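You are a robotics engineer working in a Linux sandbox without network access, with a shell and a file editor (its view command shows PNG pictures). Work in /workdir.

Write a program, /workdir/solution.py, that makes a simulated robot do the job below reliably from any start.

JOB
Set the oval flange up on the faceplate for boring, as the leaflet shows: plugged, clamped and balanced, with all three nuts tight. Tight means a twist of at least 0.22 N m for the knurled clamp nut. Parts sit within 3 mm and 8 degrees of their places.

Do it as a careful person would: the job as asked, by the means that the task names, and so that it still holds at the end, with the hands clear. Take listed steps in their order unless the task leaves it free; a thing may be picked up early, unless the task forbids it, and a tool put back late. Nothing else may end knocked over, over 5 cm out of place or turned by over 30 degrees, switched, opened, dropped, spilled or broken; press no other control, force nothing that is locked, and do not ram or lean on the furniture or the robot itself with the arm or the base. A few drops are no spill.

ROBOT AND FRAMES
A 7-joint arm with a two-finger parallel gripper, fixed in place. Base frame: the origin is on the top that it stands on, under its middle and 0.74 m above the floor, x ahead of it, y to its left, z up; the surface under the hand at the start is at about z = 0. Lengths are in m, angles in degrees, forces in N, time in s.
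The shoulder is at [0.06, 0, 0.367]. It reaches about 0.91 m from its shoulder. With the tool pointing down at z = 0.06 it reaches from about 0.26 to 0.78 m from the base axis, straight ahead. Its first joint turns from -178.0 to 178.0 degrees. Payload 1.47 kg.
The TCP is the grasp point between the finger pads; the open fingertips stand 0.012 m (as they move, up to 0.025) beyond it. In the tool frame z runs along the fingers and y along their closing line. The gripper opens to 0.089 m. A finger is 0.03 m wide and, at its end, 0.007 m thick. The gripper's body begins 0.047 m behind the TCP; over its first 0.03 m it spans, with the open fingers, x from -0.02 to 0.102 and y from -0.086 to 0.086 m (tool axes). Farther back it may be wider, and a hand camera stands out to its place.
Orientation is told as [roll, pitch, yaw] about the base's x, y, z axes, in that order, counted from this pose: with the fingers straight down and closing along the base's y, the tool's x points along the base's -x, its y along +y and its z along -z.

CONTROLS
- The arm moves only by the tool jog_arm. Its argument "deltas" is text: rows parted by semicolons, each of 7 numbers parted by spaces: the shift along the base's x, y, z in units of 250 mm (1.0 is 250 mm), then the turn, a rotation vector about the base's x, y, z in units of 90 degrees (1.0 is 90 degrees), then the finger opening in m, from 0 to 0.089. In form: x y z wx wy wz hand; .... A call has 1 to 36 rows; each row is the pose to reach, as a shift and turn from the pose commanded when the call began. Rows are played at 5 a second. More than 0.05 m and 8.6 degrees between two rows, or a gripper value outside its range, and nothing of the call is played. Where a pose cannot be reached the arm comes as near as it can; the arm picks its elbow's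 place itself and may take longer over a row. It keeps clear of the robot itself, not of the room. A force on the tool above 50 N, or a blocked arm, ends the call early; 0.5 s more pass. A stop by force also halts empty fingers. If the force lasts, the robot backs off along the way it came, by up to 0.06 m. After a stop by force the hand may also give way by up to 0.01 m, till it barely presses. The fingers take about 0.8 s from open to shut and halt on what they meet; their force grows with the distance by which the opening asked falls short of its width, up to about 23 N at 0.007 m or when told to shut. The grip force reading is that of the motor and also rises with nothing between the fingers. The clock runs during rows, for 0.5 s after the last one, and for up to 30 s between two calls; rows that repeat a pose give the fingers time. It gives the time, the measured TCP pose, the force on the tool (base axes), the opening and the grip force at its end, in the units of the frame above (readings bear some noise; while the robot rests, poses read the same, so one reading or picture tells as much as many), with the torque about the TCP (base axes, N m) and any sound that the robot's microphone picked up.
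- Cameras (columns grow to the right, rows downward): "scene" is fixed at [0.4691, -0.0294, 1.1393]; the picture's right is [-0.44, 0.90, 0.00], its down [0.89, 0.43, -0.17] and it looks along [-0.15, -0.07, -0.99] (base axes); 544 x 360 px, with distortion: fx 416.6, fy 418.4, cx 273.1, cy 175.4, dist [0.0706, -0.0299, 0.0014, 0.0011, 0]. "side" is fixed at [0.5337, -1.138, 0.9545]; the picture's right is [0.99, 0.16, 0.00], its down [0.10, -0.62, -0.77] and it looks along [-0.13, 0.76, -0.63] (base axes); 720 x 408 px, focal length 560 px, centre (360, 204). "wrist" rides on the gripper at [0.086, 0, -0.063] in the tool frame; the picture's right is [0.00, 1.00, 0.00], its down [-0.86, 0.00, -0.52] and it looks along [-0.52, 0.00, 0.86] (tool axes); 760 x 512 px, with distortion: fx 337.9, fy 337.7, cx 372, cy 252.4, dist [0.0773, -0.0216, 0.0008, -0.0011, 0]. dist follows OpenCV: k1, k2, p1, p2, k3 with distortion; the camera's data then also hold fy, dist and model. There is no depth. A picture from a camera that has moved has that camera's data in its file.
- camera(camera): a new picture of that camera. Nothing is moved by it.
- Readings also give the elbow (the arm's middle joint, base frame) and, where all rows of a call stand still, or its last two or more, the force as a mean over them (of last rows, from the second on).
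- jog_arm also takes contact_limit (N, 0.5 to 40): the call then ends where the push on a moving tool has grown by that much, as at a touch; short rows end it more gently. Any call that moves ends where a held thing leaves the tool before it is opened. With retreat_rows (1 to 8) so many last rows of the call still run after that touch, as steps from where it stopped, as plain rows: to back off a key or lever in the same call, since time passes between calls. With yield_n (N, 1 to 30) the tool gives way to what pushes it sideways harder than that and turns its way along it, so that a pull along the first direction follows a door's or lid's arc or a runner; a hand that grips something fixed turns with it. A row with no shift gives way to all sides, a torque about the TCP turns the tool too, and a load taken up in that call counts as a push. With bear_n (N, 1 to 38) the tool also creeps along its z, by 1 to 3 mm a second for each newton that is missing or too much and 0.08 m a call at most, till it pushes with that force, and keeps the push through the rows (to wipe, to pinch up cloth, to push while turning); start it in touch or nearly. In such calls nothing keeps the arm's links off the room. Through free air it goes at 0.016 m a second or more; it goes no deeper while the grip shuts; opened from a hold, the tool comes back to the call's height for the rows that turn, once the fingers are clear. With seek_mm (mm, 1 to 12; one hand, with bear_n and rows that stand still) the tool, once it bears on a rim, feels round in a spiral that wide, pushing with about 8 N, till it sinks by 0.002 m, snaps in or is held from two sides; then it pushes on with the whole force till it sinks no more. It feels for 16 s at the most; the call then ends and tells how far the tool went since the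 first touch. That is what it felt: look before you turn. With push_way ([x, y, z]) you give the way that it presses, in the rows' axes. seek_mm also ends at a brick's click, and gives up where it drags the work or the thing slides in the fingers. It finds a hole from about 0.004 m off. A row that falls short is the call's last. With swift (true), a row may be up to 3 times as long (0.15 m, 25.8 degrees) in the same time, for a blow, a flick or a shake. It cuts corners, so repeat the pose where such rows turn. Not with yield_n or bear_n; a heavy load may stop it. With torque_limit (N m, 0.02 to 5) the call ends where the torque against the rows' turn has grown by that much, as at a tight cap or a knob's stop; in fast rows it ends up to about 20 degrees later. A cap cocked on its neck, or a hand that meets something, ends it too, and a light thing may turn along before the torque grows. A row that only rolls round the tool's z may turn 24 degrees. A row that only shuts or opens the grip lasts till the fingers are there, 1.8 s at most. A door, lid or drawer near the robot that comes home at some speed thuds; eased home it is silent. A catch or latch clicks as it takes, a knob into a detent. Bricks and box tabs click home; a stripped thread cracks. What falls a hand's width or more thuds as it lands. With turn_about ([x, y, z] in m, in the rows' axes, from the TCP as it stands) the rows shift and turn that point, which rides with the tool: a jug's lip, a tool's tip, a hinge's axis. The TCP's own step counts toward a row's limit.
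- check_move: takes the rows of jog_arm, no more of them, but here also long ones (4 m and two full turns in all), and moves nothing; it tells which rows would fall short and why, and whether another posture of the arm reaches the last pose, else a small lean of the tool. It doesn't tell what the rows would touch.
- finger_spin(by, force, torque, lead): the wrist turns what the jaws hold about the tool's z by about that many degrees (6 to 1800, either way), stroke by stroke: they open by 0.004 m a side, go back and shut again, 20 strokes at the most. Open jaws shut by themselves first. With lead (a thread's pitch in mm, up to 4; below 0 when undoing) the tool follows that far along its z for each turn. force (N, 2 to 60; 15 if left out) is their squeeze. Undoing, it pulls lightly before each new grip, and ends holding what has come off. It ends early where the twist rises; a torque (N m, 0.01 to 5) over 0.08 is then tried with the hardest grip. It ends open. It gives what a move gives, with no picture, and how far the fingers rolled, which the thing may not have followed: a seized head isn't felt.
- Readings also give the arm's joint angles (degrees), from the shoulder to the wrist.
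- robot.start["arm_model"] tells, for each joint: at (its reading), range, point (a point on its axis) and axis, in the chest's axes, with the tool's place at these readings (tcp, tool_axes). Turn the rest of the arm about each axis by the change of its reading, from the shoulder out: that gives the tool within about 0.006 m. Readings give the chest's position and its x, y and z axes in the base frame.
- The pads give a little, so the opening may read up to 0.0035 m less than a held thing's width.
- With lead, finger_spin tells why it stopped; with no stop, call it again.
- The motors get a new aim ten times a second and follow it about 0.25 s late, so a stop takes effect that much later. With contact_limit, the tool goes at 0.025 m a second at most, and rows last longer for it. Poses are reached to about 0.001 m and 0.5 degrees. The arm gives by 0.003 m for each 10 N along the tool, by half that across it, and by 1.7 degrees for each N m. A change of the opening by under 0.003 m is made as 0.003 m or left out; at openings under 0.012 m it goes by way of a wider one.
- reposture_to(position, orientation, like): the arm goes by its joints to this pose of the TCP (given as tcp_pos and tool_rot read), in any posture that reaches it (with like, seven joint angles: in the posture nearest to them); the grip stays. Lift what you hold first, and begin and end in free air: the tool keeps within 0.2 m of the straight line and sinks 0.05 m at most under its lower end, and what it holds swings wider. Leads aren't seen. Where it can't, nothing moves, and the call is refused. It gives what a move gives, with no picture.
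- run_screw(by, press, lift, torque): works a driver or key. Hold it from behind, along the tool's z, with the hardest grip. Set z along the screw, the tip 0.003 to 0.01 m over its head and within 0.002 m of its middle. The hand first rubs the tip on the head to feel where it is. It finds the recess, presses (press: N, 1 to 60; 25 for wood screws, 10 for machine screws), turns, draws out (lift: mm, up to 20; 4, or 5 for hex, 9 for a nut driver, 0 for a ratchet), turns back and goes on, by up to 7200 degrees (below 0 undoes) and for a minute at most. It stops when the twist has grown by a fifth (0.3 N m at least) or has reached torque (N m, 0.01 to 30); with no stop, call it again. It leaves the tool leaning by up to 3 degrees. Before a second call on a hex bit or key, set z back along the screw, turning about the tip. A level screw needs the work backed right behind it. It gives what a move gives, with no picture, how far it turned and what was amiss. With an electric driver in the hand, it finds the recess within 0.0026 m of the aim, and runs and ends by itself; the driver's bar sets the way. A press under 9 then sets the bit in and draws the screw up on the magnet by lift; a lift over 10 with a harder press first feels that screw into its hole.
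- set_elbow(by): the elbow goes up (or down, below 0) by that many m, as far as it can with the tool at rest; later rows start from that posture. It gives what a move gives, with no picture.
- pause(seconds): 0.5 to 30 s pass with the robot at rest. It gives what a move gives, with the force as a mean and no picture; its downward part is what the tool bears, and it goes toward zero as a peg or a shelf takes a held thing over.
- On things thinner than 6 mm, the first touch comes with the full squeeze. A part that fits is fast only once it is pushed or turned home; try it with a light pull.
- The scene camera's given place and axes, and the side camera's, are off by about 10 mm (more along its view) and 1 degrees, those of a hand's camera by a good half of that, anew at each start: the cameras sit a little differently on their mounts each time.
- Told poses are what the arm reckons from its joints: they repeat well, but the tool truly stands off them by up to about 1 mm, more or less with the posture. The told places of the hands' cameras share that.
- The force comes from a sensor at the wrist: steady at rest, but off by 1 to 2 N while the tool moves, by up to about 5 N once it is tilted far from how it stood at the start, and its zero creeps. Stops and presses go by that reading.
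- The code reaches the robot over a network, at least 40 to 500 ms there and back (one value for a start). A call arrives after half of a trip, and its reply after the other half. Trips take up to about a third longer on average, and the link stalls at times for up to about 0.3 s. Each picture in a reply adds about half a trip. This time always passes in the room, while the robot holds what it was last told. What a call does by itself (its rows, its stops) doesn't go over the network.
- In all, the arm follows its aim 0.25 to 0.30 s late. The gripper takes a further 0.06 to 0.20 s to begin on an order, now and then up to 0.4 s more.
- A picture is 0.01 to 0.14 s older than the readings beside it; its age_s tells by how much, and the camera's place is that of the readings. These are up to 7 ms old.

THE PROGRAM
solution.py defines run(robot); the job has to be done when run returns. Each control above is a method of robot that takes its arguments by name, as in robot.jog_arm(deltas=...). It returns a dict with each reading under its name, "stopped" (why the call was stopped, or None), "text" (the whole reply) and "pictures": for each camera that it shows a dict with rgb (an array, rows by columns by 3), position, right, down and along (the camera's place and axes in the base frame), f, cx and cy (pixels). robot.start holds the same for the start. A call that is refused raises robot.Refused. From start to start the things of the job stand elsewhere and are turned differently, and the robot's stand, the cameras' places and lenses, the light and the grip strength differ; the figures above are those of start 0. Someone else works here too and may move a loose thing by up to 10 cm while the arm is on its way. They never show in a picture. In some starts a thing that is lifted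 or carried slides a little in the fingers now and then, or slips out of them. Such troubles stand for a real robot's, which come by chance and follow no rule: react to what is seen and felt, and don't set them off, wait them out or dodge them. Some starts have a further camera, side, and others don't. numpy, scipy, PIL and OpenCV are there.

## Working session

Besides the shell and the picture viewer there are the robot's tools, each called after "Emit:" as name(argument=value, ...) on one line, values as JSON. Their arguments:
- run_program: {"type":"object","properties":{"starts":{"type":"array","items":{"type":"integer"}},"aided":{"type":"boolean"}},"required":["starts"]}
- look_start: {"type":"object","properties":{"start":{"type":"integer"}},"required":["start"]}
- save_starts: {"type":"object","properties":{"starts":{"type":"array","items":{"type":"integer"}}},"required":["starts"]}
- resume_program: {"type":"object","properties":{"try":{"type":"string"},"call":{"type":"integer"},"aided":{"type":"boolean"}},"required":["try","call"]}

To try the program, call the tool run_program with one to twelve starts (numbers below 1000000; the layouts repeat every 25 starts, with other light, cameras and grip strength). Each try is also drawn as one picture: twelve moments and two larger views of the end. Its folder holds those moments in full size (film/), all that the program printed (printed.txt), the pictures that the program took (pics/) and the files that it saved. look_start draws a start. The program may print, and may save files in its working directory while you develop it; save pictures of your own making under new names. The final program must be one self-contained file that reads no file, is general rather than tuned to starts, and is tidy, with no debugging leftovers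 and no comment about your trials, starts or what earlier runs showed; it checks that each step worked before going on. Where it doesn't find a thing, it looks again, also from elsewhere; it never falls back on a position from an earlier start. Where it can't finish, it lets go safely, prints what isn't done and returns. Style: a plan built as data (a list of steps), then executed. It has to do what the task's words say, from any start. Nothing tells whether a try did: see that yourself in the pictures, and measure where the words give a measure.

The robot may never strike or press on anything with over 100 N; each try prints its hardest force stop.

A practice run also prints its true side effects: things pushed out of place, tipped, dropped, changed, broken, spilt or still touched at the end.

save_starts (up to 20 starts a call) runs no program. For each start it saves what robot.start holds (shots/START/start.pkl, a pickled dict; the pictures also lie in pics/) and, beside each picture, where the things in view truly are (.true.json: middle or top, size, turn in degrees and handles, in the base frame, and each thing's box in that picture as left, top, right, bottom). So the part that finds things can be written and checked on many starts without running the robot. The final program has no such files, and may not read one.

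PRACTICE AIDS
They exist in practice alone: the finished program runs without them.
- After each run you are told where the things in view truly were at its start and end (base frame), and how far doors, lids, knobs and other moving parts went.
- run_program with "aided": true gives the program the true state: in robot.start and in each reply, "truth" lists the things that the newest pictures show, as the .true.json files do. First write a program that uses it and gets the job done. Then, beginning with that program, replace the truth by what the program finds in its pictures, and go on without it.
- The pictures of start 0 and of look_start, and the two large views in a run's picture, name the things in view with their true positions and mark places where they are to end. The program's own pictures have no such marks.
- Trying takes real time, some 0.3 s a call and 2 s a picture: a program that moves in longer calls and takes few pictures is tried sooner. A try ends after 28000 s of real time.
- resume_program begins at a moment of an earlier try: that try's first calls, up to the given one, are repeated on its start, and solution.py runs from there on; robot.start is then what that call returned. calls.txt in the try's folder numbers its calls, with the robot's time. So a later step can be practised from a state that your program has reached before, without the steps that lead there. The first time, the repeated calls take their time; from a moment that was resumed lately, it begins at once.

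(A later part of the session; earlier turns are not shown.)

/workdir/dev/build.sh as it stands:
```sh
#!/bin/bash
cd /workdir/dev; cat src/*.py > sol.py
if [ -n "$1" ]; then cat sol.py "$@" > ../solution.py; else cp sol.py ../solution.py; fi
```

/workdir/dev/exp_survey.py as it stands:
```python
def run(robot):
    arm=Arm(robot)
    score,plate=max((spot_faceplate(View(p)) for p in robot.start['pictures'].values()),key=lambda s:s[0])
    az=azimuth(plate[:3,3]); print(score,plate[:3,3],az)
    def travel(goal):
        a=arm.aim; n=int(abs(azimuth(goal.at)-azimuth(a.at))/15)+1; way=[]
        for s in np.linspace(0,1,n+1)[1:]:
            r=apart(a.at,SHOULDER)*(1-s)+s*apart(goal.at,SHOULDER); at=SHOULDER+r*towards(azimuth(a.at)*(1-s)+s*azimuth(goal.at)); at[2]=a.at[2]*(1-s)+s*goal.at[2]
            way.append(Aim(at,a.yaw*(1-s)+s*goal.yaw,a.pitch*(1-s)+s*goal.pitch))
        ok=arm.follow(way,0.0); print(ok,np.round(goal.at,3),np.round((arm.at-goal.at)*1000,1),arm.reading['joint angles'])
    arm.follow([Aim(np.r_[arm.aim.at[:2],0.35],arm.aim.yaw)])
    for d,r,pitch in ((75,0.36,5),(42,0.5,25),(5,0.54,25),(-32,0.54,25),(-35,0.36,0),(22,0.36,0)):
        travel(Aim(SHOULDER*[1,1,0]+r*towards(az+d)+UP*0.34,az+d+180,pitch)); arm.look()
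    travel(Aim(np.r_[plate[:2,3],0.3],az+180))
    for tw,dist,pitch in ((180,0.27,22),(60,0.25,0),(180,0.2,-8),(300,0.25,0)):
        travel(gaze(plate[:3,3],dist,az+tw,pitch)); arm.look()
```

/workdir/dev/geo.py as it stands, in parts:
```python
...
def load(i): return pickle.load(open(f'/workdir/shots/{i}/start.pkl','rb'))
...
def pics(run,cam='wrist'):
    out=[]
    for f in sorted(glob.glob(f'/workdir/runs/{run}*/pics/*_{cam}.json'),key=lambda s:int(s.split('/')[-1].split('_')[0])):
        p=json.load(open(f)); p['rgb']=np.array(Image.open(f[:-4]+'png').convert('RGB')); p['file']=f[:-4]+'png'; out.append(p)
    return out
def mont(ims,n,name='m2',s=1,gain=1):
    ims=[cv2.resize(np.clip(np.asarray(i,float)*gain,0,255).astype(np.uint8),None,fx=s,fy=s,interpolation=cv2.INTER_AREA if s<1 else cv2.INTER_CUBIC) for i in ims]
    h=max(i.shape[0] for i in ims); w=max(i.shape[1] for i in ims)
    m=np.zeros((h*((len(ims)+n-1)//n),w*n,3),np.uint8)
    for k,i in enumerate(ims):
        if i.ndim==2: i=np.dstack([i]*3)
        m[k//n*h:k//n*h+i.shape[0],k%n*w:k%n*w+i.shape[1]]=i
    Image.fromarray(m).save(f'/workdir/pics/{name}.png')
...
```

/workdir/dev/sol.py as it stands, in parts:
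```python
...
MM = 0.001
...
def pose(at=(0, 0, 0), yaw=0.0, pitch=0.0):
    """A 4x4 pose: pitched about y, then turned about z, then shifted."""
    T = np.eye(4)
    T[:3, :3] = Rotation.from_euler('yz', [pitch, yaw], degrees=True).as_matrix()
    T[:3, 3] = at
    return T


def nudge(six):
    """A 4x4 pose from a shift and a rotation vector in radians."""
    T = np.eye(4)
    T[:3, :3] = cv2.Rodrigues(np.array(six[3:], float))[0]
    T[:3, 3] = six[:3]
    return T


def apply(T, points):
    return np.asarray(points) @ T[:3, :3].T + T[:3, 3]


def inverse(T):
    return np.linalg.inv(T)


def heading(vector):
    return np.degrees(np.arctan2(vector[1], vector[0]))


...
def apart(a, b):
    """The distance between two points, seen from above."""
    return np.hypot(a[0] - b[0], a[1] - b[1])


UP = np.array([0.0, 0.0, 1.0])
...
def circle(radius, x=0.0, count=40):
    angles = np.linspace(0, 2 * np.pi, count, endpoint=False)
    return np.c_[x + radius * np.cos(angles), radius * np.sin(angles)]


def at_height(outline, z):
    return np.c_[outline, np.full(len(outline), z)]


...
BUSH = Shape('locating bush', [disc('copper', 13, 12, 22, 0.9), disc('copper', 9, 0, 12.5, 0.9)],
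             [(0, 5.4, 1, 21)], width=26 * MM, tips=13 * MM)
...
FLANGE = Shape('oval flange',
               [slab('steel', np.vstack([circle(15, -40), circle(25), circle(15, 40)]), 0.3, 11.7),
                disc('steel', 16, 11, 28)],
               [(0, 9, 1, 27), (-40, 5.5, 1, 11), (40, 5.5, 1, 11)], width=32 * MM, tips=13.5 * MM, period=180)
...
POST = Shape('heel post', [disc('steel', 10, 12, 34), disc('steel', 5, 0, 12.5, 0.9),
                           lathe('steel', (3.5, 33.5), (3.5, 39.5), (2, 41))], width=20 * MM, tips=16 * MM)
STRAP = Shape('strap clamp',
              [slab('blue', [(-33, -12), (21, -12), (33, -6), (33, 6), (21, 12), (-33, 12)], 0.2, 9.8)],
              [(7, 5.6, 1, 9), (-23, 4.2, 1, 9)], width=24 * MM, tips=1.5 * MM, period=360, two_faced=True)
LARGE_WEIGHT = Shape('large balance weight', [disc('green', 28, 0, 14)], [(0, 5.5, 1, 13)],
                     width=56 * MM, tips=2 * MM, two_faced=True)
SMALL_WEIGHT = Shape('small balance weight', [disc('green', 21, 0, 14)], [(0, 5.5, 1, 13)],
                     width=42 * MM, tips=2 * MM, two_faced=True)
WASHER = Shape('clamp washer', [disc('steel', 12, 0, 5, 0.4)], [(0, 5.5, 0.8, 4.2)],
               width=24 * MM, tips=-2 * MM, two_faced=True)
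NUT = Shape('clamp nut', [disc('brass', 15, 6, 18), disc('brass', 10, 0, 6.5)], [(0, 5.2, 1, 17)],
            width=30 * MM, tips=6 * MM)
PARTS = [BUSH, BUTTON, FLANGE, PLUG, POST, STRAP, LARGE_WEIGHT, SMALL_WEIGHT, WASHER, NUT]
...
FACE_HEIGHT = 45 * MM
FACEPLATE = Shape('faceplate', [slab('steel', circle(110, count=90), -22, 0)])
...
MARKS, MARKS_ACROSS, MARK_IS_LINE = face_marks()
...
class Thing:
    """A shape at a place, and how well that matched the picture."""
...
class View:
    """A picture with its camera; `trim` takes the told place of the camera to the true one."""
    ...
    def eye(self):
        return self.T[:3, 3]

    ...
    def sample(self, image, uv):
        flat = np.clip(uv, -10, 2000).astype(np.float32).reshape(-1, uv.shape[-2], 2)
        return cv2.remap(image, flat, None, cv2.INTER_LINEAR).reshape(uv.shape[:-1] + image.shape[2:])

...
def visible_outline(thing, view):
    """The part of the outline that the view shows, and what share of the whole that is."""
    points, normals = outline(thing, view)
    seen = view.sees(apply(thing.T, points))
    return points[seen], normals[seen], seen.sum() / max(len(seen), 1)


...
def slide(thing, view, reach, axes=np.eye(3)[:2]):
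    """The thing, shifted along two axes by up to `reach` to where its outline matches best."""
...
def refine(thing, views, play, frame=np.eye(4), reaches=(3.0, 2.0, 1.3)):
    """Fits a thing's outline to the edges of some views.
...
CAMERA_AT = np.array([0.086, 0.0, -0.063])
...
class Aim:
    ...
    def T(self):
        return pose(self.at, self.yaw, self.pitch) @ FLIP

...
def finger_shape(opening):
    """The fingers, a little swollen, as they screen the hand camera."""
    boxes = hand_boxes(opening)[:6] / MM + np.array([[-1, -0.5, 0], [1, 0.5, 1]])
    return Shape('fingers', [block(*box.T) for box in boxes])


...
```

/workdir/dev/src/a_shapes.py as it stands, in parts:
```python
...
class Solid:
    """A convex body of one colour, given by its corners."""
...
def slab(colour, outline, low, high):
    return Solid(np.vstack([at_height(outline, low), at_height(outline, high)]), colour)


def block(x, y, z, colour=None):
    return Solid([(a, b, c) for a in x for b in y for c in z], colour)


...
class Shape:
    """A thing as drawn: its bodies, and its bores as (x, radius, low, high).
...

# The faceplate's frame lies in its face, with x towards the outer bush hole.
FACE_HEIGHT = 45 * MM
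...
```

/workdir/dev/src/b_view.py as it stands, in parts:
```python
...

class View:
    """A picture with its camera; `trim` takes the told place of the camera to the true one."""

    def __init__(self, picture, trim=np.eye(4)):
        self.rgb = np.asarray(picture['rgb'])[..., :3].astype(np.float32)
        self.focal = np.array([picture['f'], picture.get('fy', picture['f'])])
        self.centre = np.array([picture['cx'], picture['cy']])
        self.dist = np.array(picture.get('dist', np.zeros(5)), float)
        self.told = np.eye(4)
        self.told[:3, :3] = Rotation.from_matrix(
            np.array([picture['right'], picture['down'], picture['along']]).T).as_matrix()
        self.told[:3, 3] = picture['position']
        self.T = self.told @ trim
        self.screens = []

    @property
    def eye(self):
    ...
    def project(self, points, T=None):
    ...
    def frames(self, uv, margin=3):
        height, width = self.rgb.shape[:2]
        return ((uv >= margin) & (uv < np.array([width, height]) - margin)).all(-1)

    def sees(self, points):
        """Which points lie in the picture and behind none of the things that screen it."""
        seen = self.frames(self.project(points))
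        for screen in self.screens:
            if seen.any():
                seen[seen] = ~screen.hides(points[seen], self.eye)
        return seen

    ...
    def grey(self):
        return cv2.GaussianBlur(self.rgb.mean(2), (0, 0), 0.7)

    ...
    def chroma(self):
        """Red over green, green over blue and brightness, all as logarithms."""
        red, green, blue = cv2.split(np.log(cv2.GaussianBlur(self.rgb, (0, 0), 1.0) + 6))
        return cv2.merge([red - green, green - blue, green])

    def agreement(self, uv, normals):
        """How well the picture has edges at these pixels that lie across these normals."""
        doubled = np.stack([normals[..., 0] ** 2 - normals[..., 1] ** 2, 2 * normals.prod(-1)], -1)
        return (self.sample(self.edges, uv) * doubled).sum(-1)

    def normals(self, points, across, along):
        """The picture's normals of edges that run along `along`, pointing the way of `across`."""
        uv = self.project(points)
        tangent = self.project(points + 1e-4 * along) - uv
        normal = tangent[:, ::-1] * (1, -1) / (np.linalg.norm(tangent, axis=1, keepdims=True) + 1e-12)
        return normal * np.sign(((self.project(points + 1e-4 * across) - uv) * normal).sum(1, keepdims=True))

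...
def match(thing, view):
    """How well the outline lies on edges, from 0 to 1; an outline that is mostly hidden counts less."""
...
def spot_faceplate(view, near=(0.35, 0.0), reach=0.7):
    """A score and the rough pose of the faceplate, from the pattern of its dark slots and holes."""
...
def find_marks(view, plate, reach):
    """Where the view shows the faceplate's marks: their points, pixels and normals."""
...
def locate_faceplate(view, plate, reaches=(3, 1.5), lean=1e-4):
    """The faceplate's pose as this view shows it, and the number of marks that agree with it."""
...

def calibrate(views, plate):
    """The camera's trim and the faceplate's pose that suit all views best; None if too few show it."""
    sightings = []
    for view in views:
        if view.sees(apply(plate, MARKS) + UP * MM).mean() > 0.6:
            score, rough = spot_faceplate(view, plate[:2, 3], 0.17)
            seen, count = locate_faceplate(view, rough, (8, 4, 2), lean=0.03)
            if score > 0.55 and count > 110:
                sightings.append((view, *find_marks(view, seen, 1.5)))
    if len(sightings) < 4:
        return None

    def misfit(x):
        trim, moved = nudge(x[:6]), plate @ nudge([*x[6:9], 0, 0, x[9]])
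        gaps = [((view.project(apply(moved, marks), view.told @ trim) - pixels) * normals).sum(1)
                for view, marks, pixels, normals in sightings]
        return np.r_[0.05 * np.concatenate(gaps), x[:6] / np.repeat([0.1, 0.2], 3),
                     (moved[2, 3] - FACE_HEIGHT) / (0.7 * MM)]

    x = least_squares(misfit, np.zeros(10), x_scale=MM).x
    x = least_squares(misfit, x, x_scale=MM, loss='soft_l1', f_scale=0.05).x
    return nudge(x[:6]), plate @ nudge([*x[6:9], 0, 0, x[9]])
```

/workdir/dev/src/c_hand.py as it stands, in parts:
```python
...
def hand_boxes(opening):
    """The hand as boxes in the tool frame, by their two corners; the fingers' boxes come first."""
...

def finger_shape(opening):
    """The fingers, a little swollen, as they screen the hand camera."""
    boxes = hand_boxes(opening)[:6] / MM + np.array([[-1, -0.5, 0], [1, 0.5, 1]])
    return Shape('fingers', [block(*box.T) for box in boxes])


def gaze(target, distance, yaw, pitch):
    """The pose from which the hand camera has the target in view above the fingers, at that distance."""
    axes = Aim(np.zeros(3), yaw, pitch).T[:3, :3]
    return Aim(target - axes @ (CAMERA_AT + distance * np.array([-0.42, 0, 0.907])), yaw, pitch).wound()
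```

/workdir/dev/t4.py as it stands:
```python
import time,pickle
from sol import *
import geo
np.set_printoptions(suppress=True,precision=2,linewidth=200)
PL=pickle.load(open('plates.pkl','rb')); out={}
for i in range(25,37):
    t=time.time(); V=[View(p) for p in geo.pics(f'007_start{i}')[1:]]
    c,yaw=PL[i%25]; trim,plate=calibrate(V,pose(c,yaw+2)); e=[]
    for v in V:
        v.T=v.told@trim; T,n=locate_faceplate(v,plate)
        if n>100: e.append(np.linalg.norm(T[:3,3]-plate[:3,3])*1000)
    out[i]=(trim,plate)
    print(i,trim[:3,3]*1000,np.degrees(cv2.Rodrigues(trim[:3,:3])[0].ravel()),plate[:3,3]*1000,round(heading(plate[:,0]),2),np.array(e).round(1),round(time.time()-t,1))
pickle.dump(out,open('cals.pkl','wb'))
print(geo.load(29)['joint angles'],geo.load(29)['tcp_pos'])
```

View /workdir/pics/m2.png

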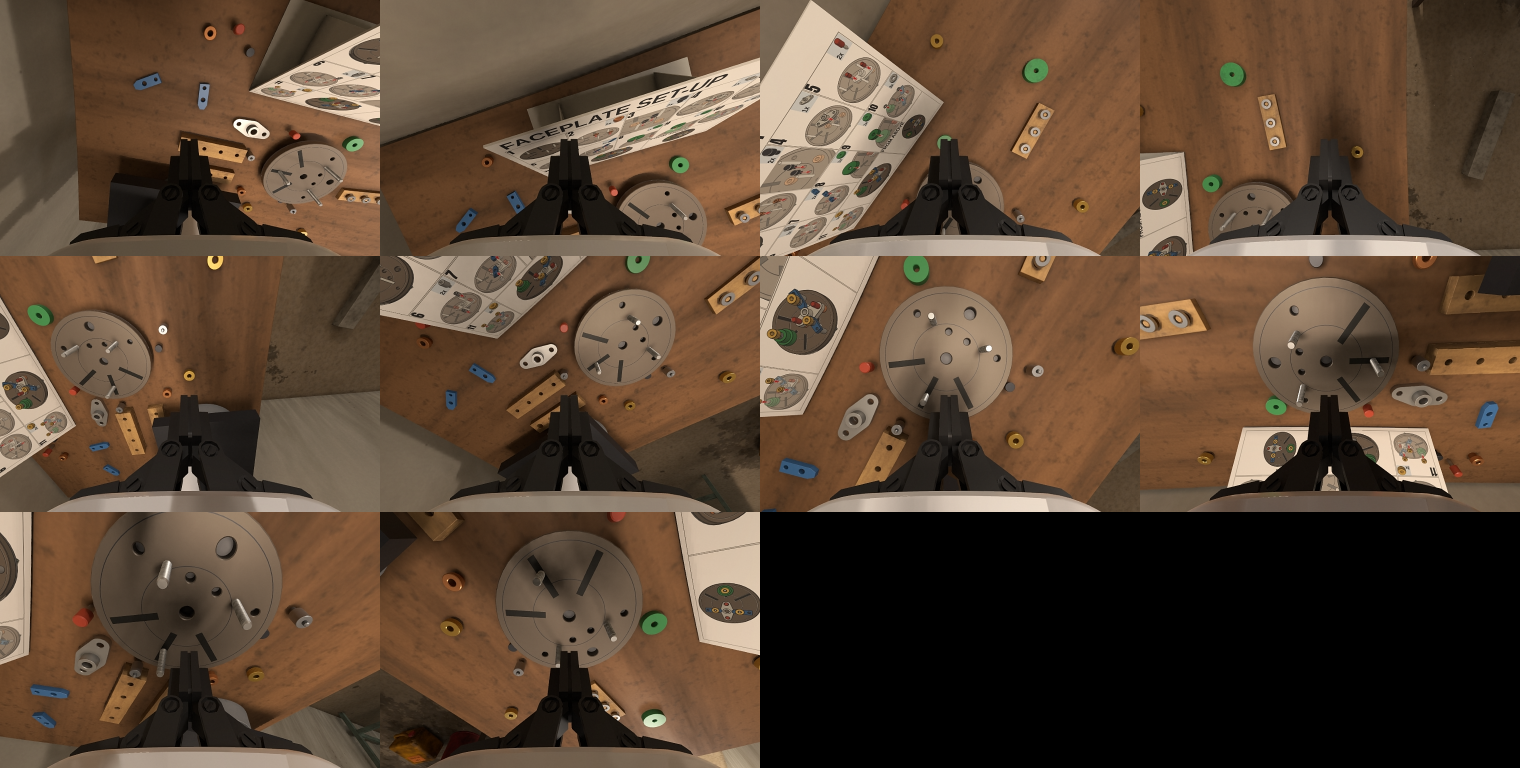

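```bash
cd /workdir/dev; python - <<'E'
s=open('src/b_view.py').read()
i=s.index('def calibrate(')
s=s[:i]+'''def calibrate(views, near):
    """The camera's trim and the faceplate's pose that suit all views best; None if too few show it."""
    sightings = []
    for view in views:
        if view.sees(apply(near, MARKS) + UP * MM).mean() > 0.7:
            _, rough = spot_faceplate(view, near[:2, 3], 0.17)
            for depth in (0, 0.018, -0.018):
                seen, count = locate_faceplate(view, pose(depth * view.T[:3, 2]) @ rough, (8, 4, 2), lean=0.03)
                if count > 0.55 * len(MARKS):
                    sightings.append((view, seen))
                    break
    if len(sightings) < 4:
        return None
    found = [(view, *find_marks(view, seen, 1.5)) for view, seen in sightings]
    near = sightings[0][1]

    def unpack(x):
        return nudge(x[:6]), pose(x[6:9], np.degrees(x[9]))

    def misfit(x):
        trim, plate = unpack(x)
        gaps = [((view.project(apply(plate, marks), view.told @ trim) - pixels) * normals).sum(1)
                for view, marks, pixels, normals in found]
        return np.r_[0.05 * np.concatenate(gaps), x[:6] / np.repeat([0.1, 0.2], 3), (x[8] - FACE_HEIGHT) / (0.7 * MM)]

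    x = least_squares(misfit, np.r_[np.zeros(6), near[:3, 3], np.radians(heading(near[:, 0]))], x_scale=MM).x
    fit = least_squares(misfit, x, x_scale=MM, loss='soft_l1', f_scale=0.05)
    return unpack(fit.x) if np.median(abs(fit.fun)) < 0.05 else None
'''
open('src/b_view.py','w').write(s)
E
./build.sh exp_survey.py; python t4.py
```

```text
25 [ 0.78 -1.91 -7.08] [-0.03 -0.15  0.13] [405.83 -88.81  45.01] -45.02 [0.3 0.3 0.5 0.4 0.3 0.2 0.  0.1 0.1] 2.6
26 [ 1.44 -2.88  1.21] [-0.36  0.23 -0.17] [ 512.26 -123.39   45.53] -45.06 [0.5 0.3 0.3 0.6 1.  0.2 0.3 0.2 0.1 0.4] 2.5
27 [  0.99   3.48 -14.1 ] [ 0.09 -0.15 -0.02] [ 477.05 -158.84   45.32] -45.0 [0.4 0.4 0.1 0.3 0.5 0.4 0.1 0.2 0.3 0.1] 2.7
28 [-1.55 -3.96  0.7 ] [ 0.38 -0.39 -0.43] [ 512.31 -124.19   45.  ] -45.07 [1.7 0.6 0.6 0.5 0.9 0.7 0.4 0.1 0.5 0.4] 2.5
29 [ 1.62 -4.58 -5.62] [-0.09  0.11  0.2 ] [406.66 -88.96  45.08] -45.03 [0.6 0.4 0.4 0.9 0.6 0.4 0.2 0.5 0.1] 2.7
30 [ -1.74   8.68 -14.09] [-0.01 -0.11  0.18] [ 223.79 -299.21   45.  ] -89.99 [0.6 0.6 0.6 0.3 0.3 0.2 0.3 0.4] 2.7
31 [-6.6  -3.81  1.98] [-0.04  0.25 -0.13] [406.35 -88.52  45.05] -45.05 [0.6 0.7 0.5 0.5 0.3 0.2 0.1 0.3 0.1] 2.5
32 [ 6.45  3.82 14.53] [ 0.37  0.06 -0.56] [477.19 -87.91  45.  ] -44.88 [0.2 0.4 0.6 0.3 0.4 0.5 0.3 0.1 0.1 0.2] 2.5
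33 [1.12 0.54 8.03] [-0.21 -0.45  0.29] [400.93 275.2   45.97] -0.0 [0.7 0.2 0.8 0.8 0.5 0.2 0.4 0.1 0.7 0.2] 2.5
34 [ 1.54 -3.11 -3.38] [-0.24  0.01  0.06] [ 477.71 -159.7    45.04] -44.98 [0.2 0.5 0.3 0.2 0.2 0.4 0.2 0.2 0.2 0.5] 2.5
35 [  3.02   0.47 -20.35] [ 0.02 -0.69  0.52] [450.64 274.44  45.5 ] -0.04 [0.4 0.2 0.5 0.5 0.5 0.2 0.3 0.3 0.3 0.7] 2.8
36 [ 1.66  1.41 -7.24] [-0.5   0.39  0.23] [ 513.42 -123.4    45.28] -45.05 [0.7 0.8 0.8 0.3 0.6 0.1 0.6 0.2 0.4 0.3] 2.4
[-73.7, -57.1, 46.1, 133.6, 37.2, 92.6, 137.8] [0.3719, -0.0162, 0.3873]
```

```bash
cd /workdir/dev; python -c "
import geo
geo.mont([geo.pics(f'007_start{i}')[6]['rgb'][:400] for i in range(25,37)],3,s=0.75)
"
```

```text
(no output)
```

View /workdir/pics/m2.png

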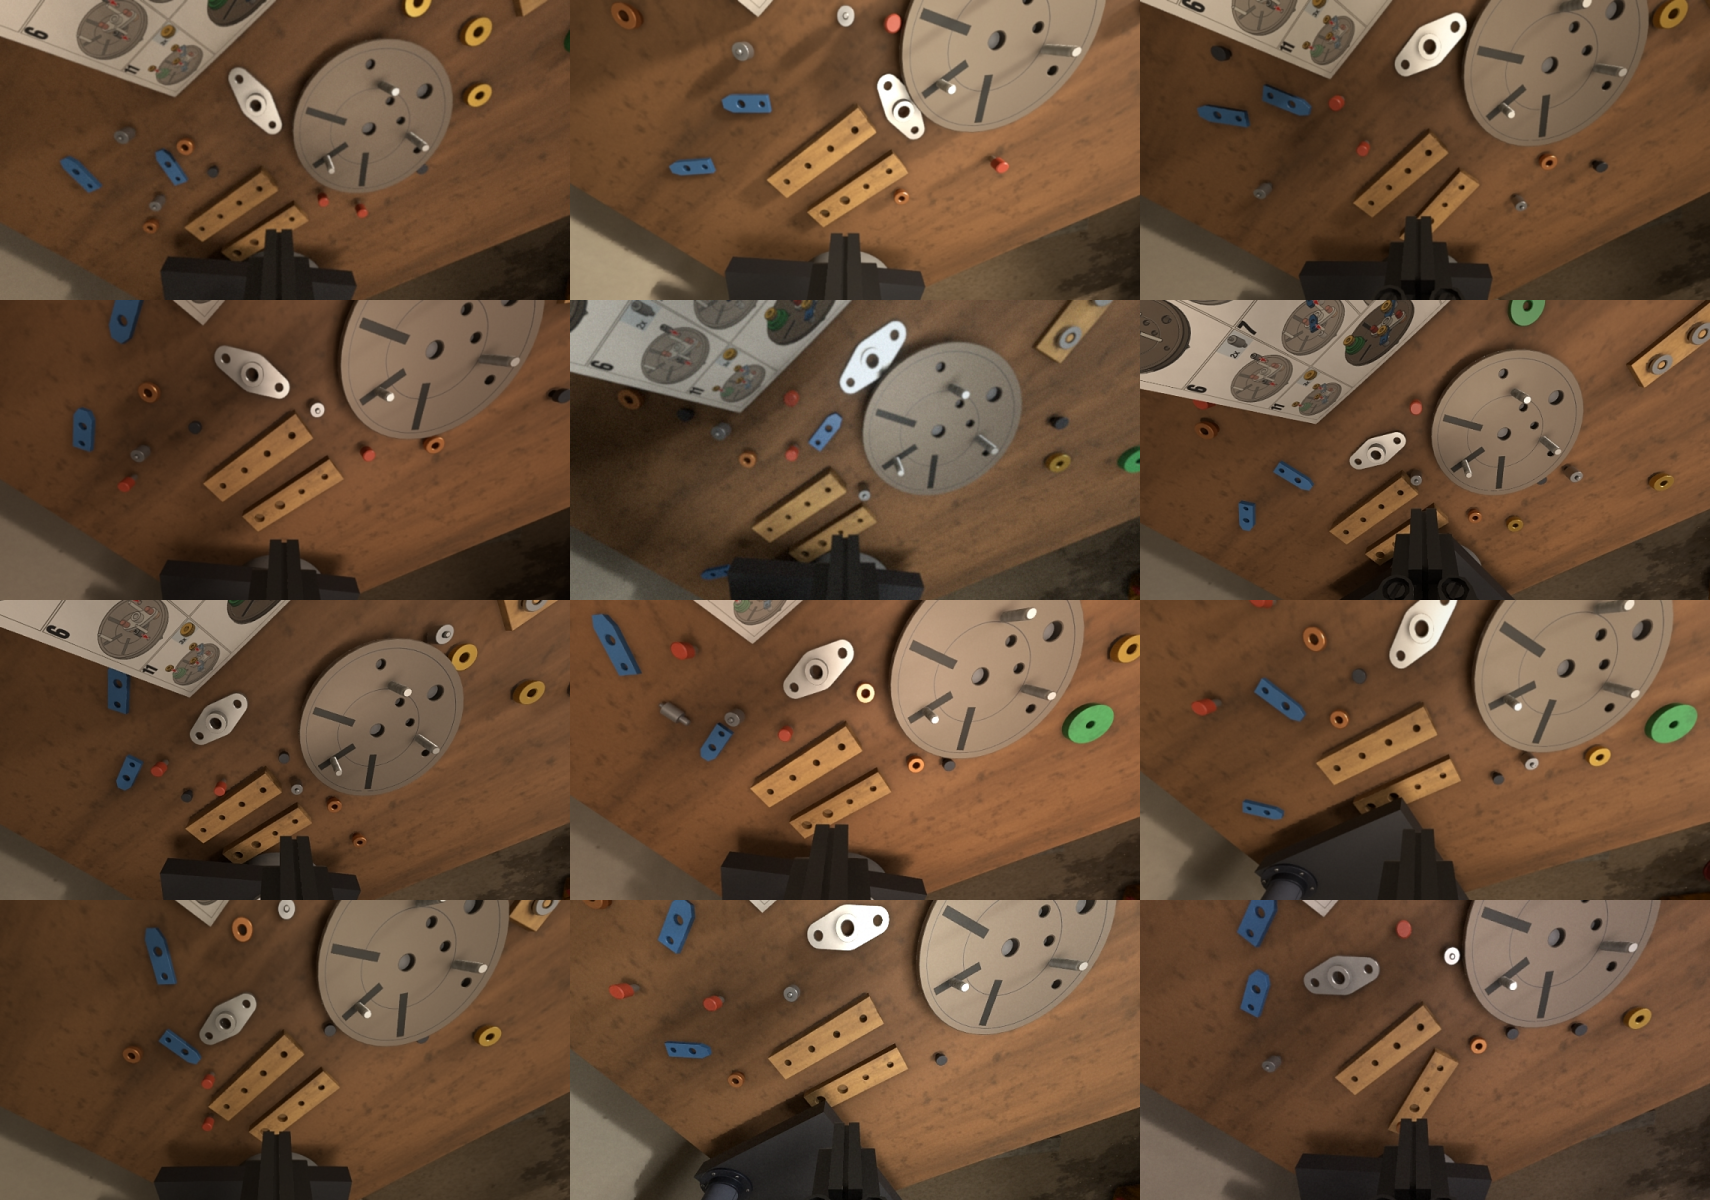

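```bash
cd /workdir/dev; cat > tr.py <<'E'
import pickle,json
from sol import *
import geo
np.set_printoptions(suppress=True,precision=2,linewidth=200)
CAL=pickle.load(open('cals.pkl','rb'))
def shape_of(n):
    for s in PARTS:
        if s.name in n or (s is STRAP and 'strap' in n): return s
    if 'nut' in n: return NUT
def truth(i):
    out=[]
    for cam in ('scene','side','wrist'):
      for k in (i%25,i%25+25,i%25+50):
        try: L=json.load(open(f'/workdir/shots/{k}/pics/000_{cam}.true.json'))['things']
        except FileNotFoundError: continue
        for t in L:
            s=shape_of(t['name'])
            if s and not any(apart(t['centre'],o[1]['centre'])<0.004 for o in out): out.append((s,t))
    return out
def views(i):
    V=[View(p,CAL[i][0]) for p in geo.pics(f'007_start{i}')[1:]]
    for v in V:
        tool=v.told@inverse(MOUNT0); v.screens=[Thing(finger_shape(0),tool)]
    return V
MOUNT0=np.eye(4); MOUNT0[:3,:3]=Rotation.from_matrix(np.array([[0,1,0],[-.856,0,-.517],[-.517,0,.856]]).T).as_matrix(); MOUNT0[:3,3]=CAMERA_AT
E
cat > t6.py <<'E'
from tr import *
import time,collections
S=collections.defaultdict(list)
t0=time.time(); n=0
for i in range(25,37):
    V=views(i); plate=CAL[i][1]
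    for v in V:
        v.screens.append(Thing(FACEPLATE,plate))
        xs=np.arange(-.4,.4,.01); g=apply(plate,at_height(np.stack(np.meshgrid(xs,np.arange(-.25,.18,.01)),-1).reshape(-1,2),-.045)); g=g[v.sees(g)]
        v.table=np.median(v.sample(v.chroma,v.project(g)),0)
    T=truth(i); print(i,len(T),end='; ')
    for s,t in T:
        if t['tilt']>5: continue
        th=Thing(s,pose([*t['centre'][:2],t['foot_top_z'][0]],t['yaw']))
        for v in V[:7]:
            if visible_outline(th,v)[2]<0.9: continue
            a=refine(slide(th,v,0.004),[v],(3,3,0.01,.01,.01,3 if s.period else .01)); n+=1
            if a.score<0.25: S[s.name+'_bad'].append(a.score); continue
            r=s.solids[0].corners; top=r[:,2].max()
            P=circle(1,count=16)*{BUSH:9.5,FLANGE:13,STRAP:9,WASHER:9,NUT:11,LARGE_WEIGHT:18,SMALL_WEIGHT:14,POST:7}.get(s,5)*MM
            c=np.median(v.sample(v.chroma,v.project(apply(a.T,at_height(P,top)))),0)-v.table
            S[s.name].append([*(a.T[:2,3]-th.T[:2,3])*1000,a.score,*c])
print((time.time()-t0)/n)
for k,x in sorted(S.items()):
    x=np.array(x)
    if x.ndim==1: print(k,len(x)); continue
    print(k,len(x),'err',np.percentile(np.hypot(x[:,0],x[:,1]),[50,90,99]),'score',np.percentile(x[:,2],[3,20,50]),*[np.percentile(x[:,j],[2,50,98]) for j in (3,4,5)])
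pickle.dump(dict(S),open('cols.pkl','wb'))
E
python t6.py
```

```text
25 16; 26 16; 27 16; 28 16; 29 17; 30 16; 31 16; 32 16; 33 16; 34 16; 35 16; 36 16; 0.019426867130668126
clamp nut 2 err [0.76 1.1  1.18] score [0.81 0.82 0.83] [-0.09 -0.07 -0.06] [0.38 0.4  0.42] [0.33 0.38 0.43]
clamp washer 88 err [1.06 1.89 2.72] score [0.7  0.82 0.86] [-0.31 -0.27 -0.23] [-0.34 -0.29 -0.24] [0.32 0.58 0.93]
heel post 95 err [0.98 1.94 6.75] score [0.49 0.61 0.67] [-0.33 -0.27 -0.23] [-0.35 -0.3  -0.26] [-0.16  0.25  1.1 ]
large balance weight 32 err [1.09 1.7  2.9 ] score [0.95 0.97 0.97] [-0.98 -0.85 -0.67] [0.02 0.12 0.2 ] [0.38 0.56 0.67]
locating bush 93 err [1.27 2.2  3.01] score [0.59 0.74 0.82] [-0.26  0.11  0.16] [-0.17  0.13  0.22] [-0.43  0.08  0.91]
locating plug 102 err [1.08 1.66 2.87] score [0.59 0.7  0.76] [0.06 0.46 0.56] [-0.24 -0.06  0.02] [-0.52 -0.14  0.36]
locating plug_bad 1
oval flange 58 err [1.02 1.68 2.11] score [0.74 0.79 0.82] [-0.31 -0.26 -0.21] [-0.35 -0.26 -0.19] [-0.29  0.04  1.01]
rest button 92 err [1.03 1.91 4.26] score [0.42 0.74 0.79] [-0.3  -0.27 -0.19] [-0.38 -0.34 -0.22] [-0.89 -0.28  0.33]
rest button_bad 2
small balance weight 31 err [1.17 2.36 3.2 ] score [0.92 0.96 0.97] [-0.99 -0.83 -0.63] [-0.02  0.12  0.2 ] [0.44 0.53 0.64]
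strap clamp_bad 101
```

```bash
cd /workdir/dev; cat > t7.py <<'E'
from tr import *
img=np.full((700,900,3),255,np.uint8)
def px(c): return (int(450+c[0]*400),int(430-c[1]*400))
COL={'copper':(255,120,0),'black':(0,0,0),'steel':(150,150,150),'red':(255,0,0),'blue':(0,0,255),'green':(0,160,0),'brass':(200,200,0)}
rng=np.random.default_rng(0); pts=[]
for i in range(25,37):
    V=views(i); plate=CAL[i][1]; W=[]
    for v in V:
        g=apply(plate,at_height(circle(.07),0)); g=g[v.sees(g+UP*.001)]
        if len(g)>20: W.append(np.median(v.sample(v.chroma,v.project(g)),0))
    w=np.median(W,0); 
    tb=[]
    for v in V:
        v.screens.append(Thing(FACEPLATE,plate))
        g=apply(plate,at_height(rng.uniform([-.1,-.25],[.4,.18],(60,2)),-.045)); g=g[v.sees(g)]
        if len(g):
            for c in v.sample(v.chroma,v.project(g))-w: pts.append((c,(255,200,255))); tb.append(c)
    print(i,w,np.std(W,0),np.median(tb,0))
    for s,t in truth(i):
        if t['tilt']>5: continue
        for v in V[:7]:
            a=max((Thing(s,pose([*t['centre'][:2],t['foot_top_z'][0]],t['yaw']+d)) for d in ((0,90,180,270) if s is STRAP else (0,))),key=lambda a:slide(a,v,.003).score)
            if visible_outline(a,v)[2]<0.9: continue
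            a=slide(a,v,.003)
            if s is STRAP and v is V[0]: print('   strap',round(heading(a.T[:,0])-t['yaw'])%360,round(a.score,2),end='')
            uv=v.project(apply(a.T,s.solids[0].corners)); h=cv2.convexHull(uv.astype(np.float32))[:,0]; m=(h.max(0)+h.min(0))/2
            h=h[rng.integers(0,len(h),5)]
            for c in v.sample(v.chroma,m+0.7*(h-m))-w: pts.append((c,COL[s.solids[0].colour]))
for k in rng.permutation(len(pts)): cv2.circle(img,px(pts[k][0]),1,pts[k][1],-1)
for x in np.arange(-1,1.1,.2):
    cv2.line(img,px((x,-1)),px((x,1)),(200,200,200)); cv2.line(img,px((-1.1,x)),px((1.1,x)),(200,200,200)); cv2.putText(img,'%.1f'%x,px((x,-.63)),0,.4,0);cv2.putText(img,'%.1f'%x,px((-1.1,x)),0,.4,0)
geo.mont([img],1)
E
python t7.py
```

```text
25 [0.17 0.2  4.58] [0.   0.01 0.17] [ 0.19  0.2  -0.17]
   strap 270 0.91   strap 270 0.9226 [0.15 0.2  4.83] [0.01 0.01 0.15] [ 0.19  0.19 -0.18]
   strap 270 0.91   strap 270 0.9427 [0.17 0.22 4.52] [0.01 0.01 0.17] [ 0.19  0.2  -0.11]
   strap 270 0.92   strap 270 0.9328 [0.2 0.2 4.5] [0.01 0.01 0.13] [ 0.19  0.21 -0.2 ]
   strap 270 0.92   strap 270 0.9529 [0.07 0.12 4.67] [0.01 0.01 0.14] [ 0.19  0.19 -0.16]
   strap 270 0.77   strap 270 0.8830 [0.17 0.2  4.66] [0.01 0.01 0.17] [ 0.19  0.19 -0.15]
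   strap 270 0.93   strap 270 0.9331 [0.17 0.2  4.59] [0.01 0.01 0.18] [ 0.18  0.19 -0.2 ]
   strap 270 0.93   strap 270 0.9432 [0.19 0.2  4.76] [0.01 0.01 0.16] [ 0.19  0.2  -0.18]
   strap 270 0.9233 [0.17 0.2  4.81] [0.02 0.02 0.16] [ 0.19  0.19 -0.2 ]
   strap 270 0.93   strap 270 0.9334 [0.16 0.2  4.57] [0.01 0.01 0.18] [ 0.19  0.2  -0.16]
   strap 270 0.92   strap 270 0.9435 [0.12 0.16 4.84] [0.02 0.02 0.16] [ 0.18  0.19 -0.15]
   strap 270 0.93   strap 270 0.9336 [0.15 0.12 4.67] [0.01 0.01 0.15] [ 0.19  0.18 -0.17]
   strap 270 0.92   strap 270 0.93
```

View /workdir/pics/m2.png

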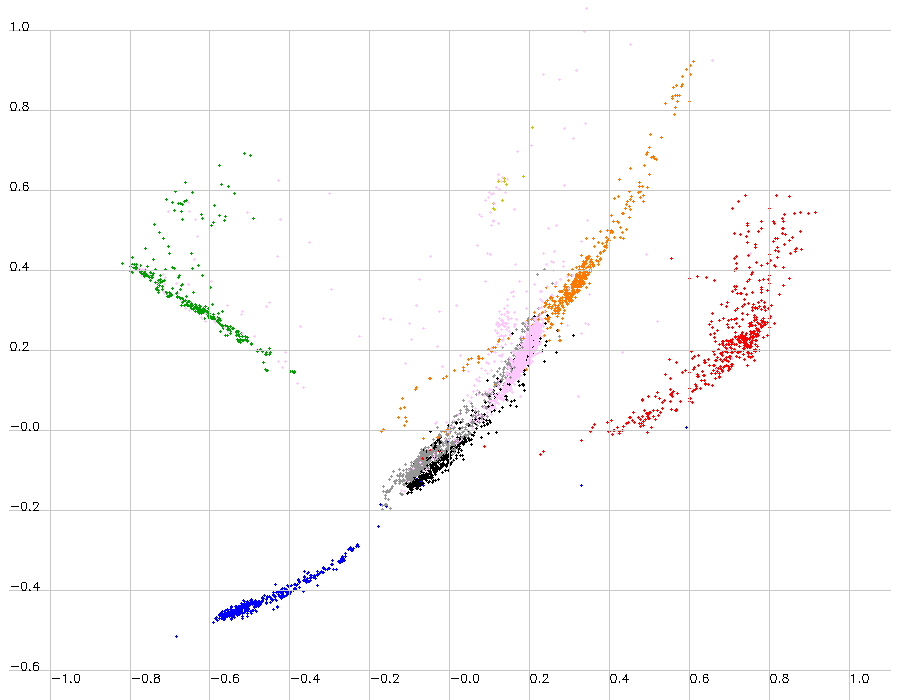

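```bash
cd /workdir/dev
python - <<'E'
s=open('src/b_view.py').read()
s=s.replace('''class View:
    """A picture with its camera; `trim` takes the told place of the camera to the true one."""

    def __init__(self, picture, trim=np.eye(4)):''','''# Each colour as a tolerance and a track through log(red / green), log(green / blue), from shine
# to shade, taken against the faceplate's grey.
COLOURS = {
    'steel': (0.075, [(-0.18, -0.18), (-0.06, -0.08)]),
    'black': (0.075, [(-0.14, -0.18), (-0.05, -0.1)]),
    'copper': (0.08, [(0.3, 0.36), (0.42, 0.5), (0.62, 0.95)]),
    'brass': (0.11, [(-0.15, 0.35), (0.1, 0.55), (0.3, 1.0)]),
    'red': (0.14, [(0.42, 0.0), (0.75, 0.22), (0.88, 0.6)]),
    'green': (0.16, [(-0.35, 0.1), (-0.8, 0.42), (-0.55, 0.68)]),
    'blue': (0.1, [(-0.27, -0.3), (-0.58, -0.47)]),
    'pine': (0.04, [(0.1, 0.21), (0.14, 0.29), (0.2, 0.42)]),
}
METALS = ('steel', 'copper', 'brass')


class View:
    """A picture with its camera; `trim` takes the told place of the camera to the true one."""

    def __init__(self, picture, trim=np.eye(4), neutral=np.zeros(2)):''')
s=s.replace('''        self.screens = []

''','''        self.neutral = neutral
        self.screens = []
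        self.colour_maps = {}

''',1)
s=s.replace('''        """Red over green, green over blue and brightness, all as logarithms."""
        red, green, blue = cv2.split(np.log(cv2.GaussianBlur(self.rgb, (0, 0), 1.0) + 6))
        return cv2.merge([red - green, green - blue, green])
''','''        red, green, blue = cv2.split(np.log(cv2.GaussianBlur(self.rgb, (0, 0), 1.0) + 6))
        return cv2.merge([red - green, green - blue])

    def likeness(self, colour):
        """How like that colour each pixel is, from 0 to 1; glare passes for any metal."""
        if colour not in self.colour_maps:
            tolerance, track = COLOURS[colour]
            chart = np.ones((512, 512), np.uint8)
            cv2.polylines(chart, [(256 + 200 * (track + self.neutral)).astype(np.int32)], False, 0)
            chart = np.exp(-(cv2.distanceTransform(chart, cv2.DIST_L2, 5) / 200 / tolerance) ** 2)
            glare = (self.rgb[..., 0] > 245) * np.float32(0.6 * (colour in METALS))
            self.colour_maps[colour] = np.maximum(self.sample(chart, 256 + 200 * self.chroma), glare)
        return self.colour_maps[colour]
''')
open('src/b_view.py','w').write(s)

s=open('src/a_shapes.py').read()
s=s.replace('''# The faceplate's frame lies''','''RACK = Shape('rack', [block((-95, 95), (-22, 22), (0, 20), 'pine')], period=180)
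HOLDER = Shape('washer holder', [block((-70, 70), (-20, 20), (0, 10), 'pine')], period=180)
SHEET = Shape('leaflet', [Solid([(x, y + t, z) for x in (-215, 215) for y, z in ((0, 0), (145, 260)) for t in (0, 2)])])
STAND = Shape('robot stand', [block((-140, 135), (-135, 210), (70, 100)), slab(None, circle(110), 0, 70),
                              slab(None, circle(75), 100, 400), slab(None, circle(40) + (-110, 150), 100, 600)])

# The faceplate's frame lies''')
open('src/a_shapes.py','w').write(s)

s=open('src/c_hand.py').read()
i=s.index('def finger_shape'); j=s.index('def gaze')
s=s[:i]+'''def finger_shape(opening):
    """The fingers and their links, a little swollen, as they screen the hand camera."""
    boxes = hand_boxes(opening)[:7] / MM + np.array([[-1, -0.5, 0], [1, 0.5, 1]])
    solids = [block(*box.T) for box in boxes]
    for index, side in ((4, 1), (5, -1)):
        roots = [(x, side * y, -50) for x in (-18, 18) for y in (20, boxes[6, 1, 1])]
        solids[index] = Solid(np.vstack([solids[index].corners / MM, roots]))
    return Shape('fingers', solids)


'''+s[j:]
open('src/c_hand.py','w').write(s)
E
cat > t8.py <<'E'
from tr import *
ims=[]
for i in range(25,37):
    V=views(i); plate=CAL[i][1]
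    t=Thing(SHEET,plate@pose((0,.195,-.045)))
    C=[slide(t,v,0.06,plate[:3,:2].T) for v in V[:7]]
    best=max(C,key=lambda c:np.mean([match(c,v) for v in V[:7]]))
    r=refine(best,V[:7],(10,10,5,3,.5,3),plate,(10,6,3,2))
    L=inverse(plate)@r.T
    print(i,L[:3,3]*1000,Rotation.from_matrix(L[:3,:3]).as_rotvec(degrees=True),round(best.score,2),round(r.score,2))
    if i in (25,30,33):
      for v in (V[0],V[1],V[2]):
        im=v.rgb.astype(np.uint8).copy()
        for u in v.project(apply(r.T,visible_outline(r,v)[0])): cv2.circle(im,tuple(u.round().astype(int).tolist()),2,(255,0,255),-1)
        g=np.stack(np.meshgrid(np.arange(-.3,1,.008),np.arange(-.8,.8,.008),[0.]),-1).reshape(-1,3)
        v.screens.append(Thing(STAND,np.eye(4)))
        for u in v.project(g[~v.sees(g)&v.frames(v.project(g))]): cv2.circle(im,tuple(u.round().astype(int).tolist()),1,(0,255,0),-1)
        ims.append(im)
geo.mont(ims,3,s=0.7)
E
./build.sh exp_survey.py; python t8.py
```

```text
25 [ 12.63 200.22 -41.38] [ 0.03 -0.2  -1.19] 0.35 0.25
26 [  5.21 197.41 -41.4 ] [ 0.37 -0.23  0.06] 0.44 0.17
27 [-14.93 191.41 -40.89] [ 0.11  0.06 -0.39] 0.31 0.24
28 [  0.32 202.71 -47.18] [-0.98 -0.17  1.56] 0.48 0.17
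29 [-18.29 198.24 -41.06] [-1.24 -0.4   1.27] 0.53 0.27
30 [-20.1  182.52 -37.73] [ 0.46  0.21 -0.94] 0.17 0.25
31 [ 14.91 195.1  -42.84] [-1.17 -0.62  0.38] 0.55 0.26
32 [ -5.29 185.18 -40.94] [ 0.34 -0.12 -0.49] 0.29 0.2
33 [  6.45 201.49 -39.81] [-0.84 -0.02 -1.06] 0.29 0.18
34 [ 66.91 201.88 -41.77] [ 0.11 -0.1   0.19] 0.36 0.17
35 [-41.48 202.2  -44.23] [-0.78 -0.61  1.06] 0.42 0.17
36 [  4.59 197.6  -41.04] [ 0.42 -0.14 -0.03] 0.43 0.18
```

View /workdir/pics/m2.png

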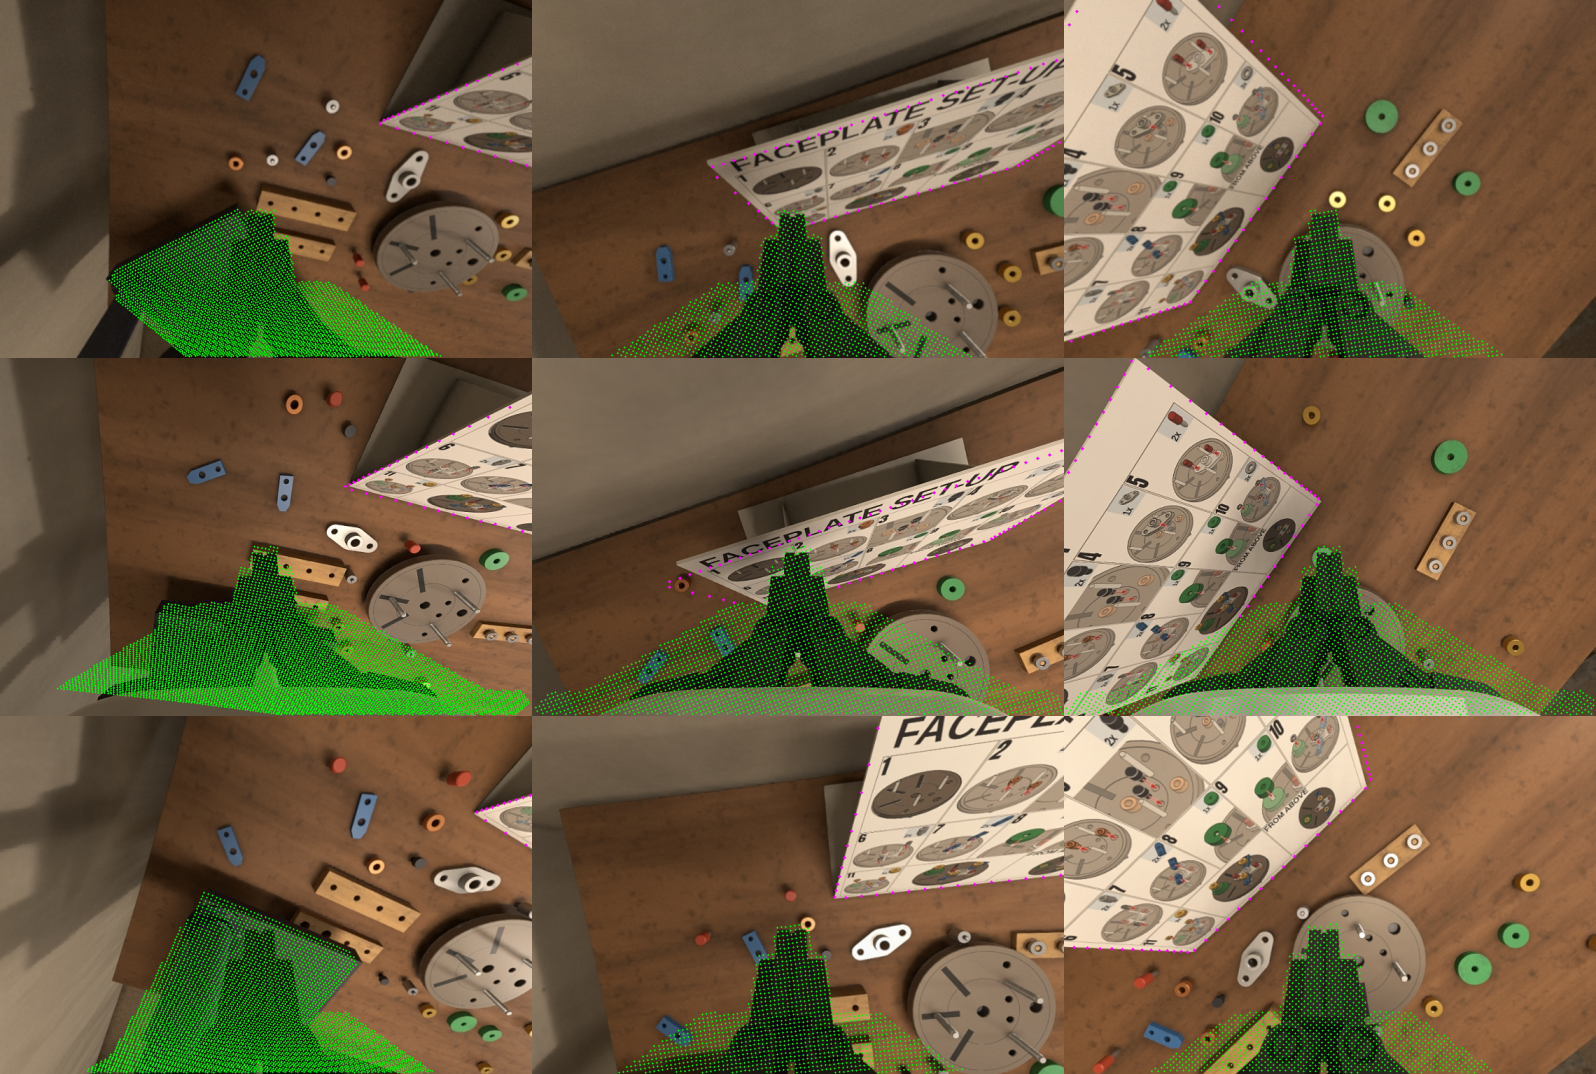

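```bash
cd /workdir/dev; cat > t9.py <<'E'
from tr import *
obs={30:[(0,0,0,(495.7,182.9)),(1,0,1,(208.6,290)),(2,1,0,(367,203)),(2,1,1,(101,3))],
     33:[(0,0,0,(677,137)),(1,0,0,(434,259)),(2,1,0,(433,99)),(2,0,0,(187,334))],
     25:[(0,0,0,(543,175)),(1,0,1,(250,228)),(2,1,0,(366,175)),(2,0,0,(182,432)),(3,1,0,(57,280)),(5,0,0,(233,128))]}
VV={i:views(i) for i in obs}
def f(x):
    r=[]
    for n,i in enumerate(obs):
        for k,sx,top,uv in obs[i]:
            p=np.array([(2*sx-1)*x[0],top*x[1],x[3]+top*x[2]-.045])
            r+=list(VV[i][k].project(apply(CAL[i][1]@pose((x[4+3*n],x[5+3*n],0),x[6+3*n]),p))-uv)
    return np.array(r)
s=least_squares(f,[.215,.145,.26,0]+[0,.195,0]*3); print(s.x[:4]*1000,s.x[4:].reshape(3,3)*[1000,1000,1],s.fun.round(1))
# link silhouette: back-project dark mask boundary on plane x_tool=+15mm
v=VV[30][2]; tool=v.told@inverse(MOUNT0); C=inverse(tool)@v.T
im=v.rgb.astype(np.uint8).copy()
for z in range(-50,30,10):
    for y in range(0,70,10):
        u=v.project(apply(tool,np.array([17,y,z])*MM)); cv2.circle(im,tuple(u.round().astype(int).tolist()),2,(0,255,0) if z else (255,0,0),-1)
geo.mont([im[250:,250:]],1,s=1.5,gain=1.5)
E
python t9.py
```

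```text
[209.73 153.57 257.25   1.42] [[-15.98 182.98  -1.66]
 [  4.38 202.89  -1.19]
 [  7.11 200.76  -1.05]] [ 1.3  0.2 -0.4  0.2 -0.4  0.7  0.2 -0.2  0.3  1.6 -0.6 -0.1 -0.2  0.2 -1.  -0.8 -2.4  0.   0.6 -0.3 -0.4 -0.6 -1.7 -1.   0.1 -0.2  1.1  0.4]
```

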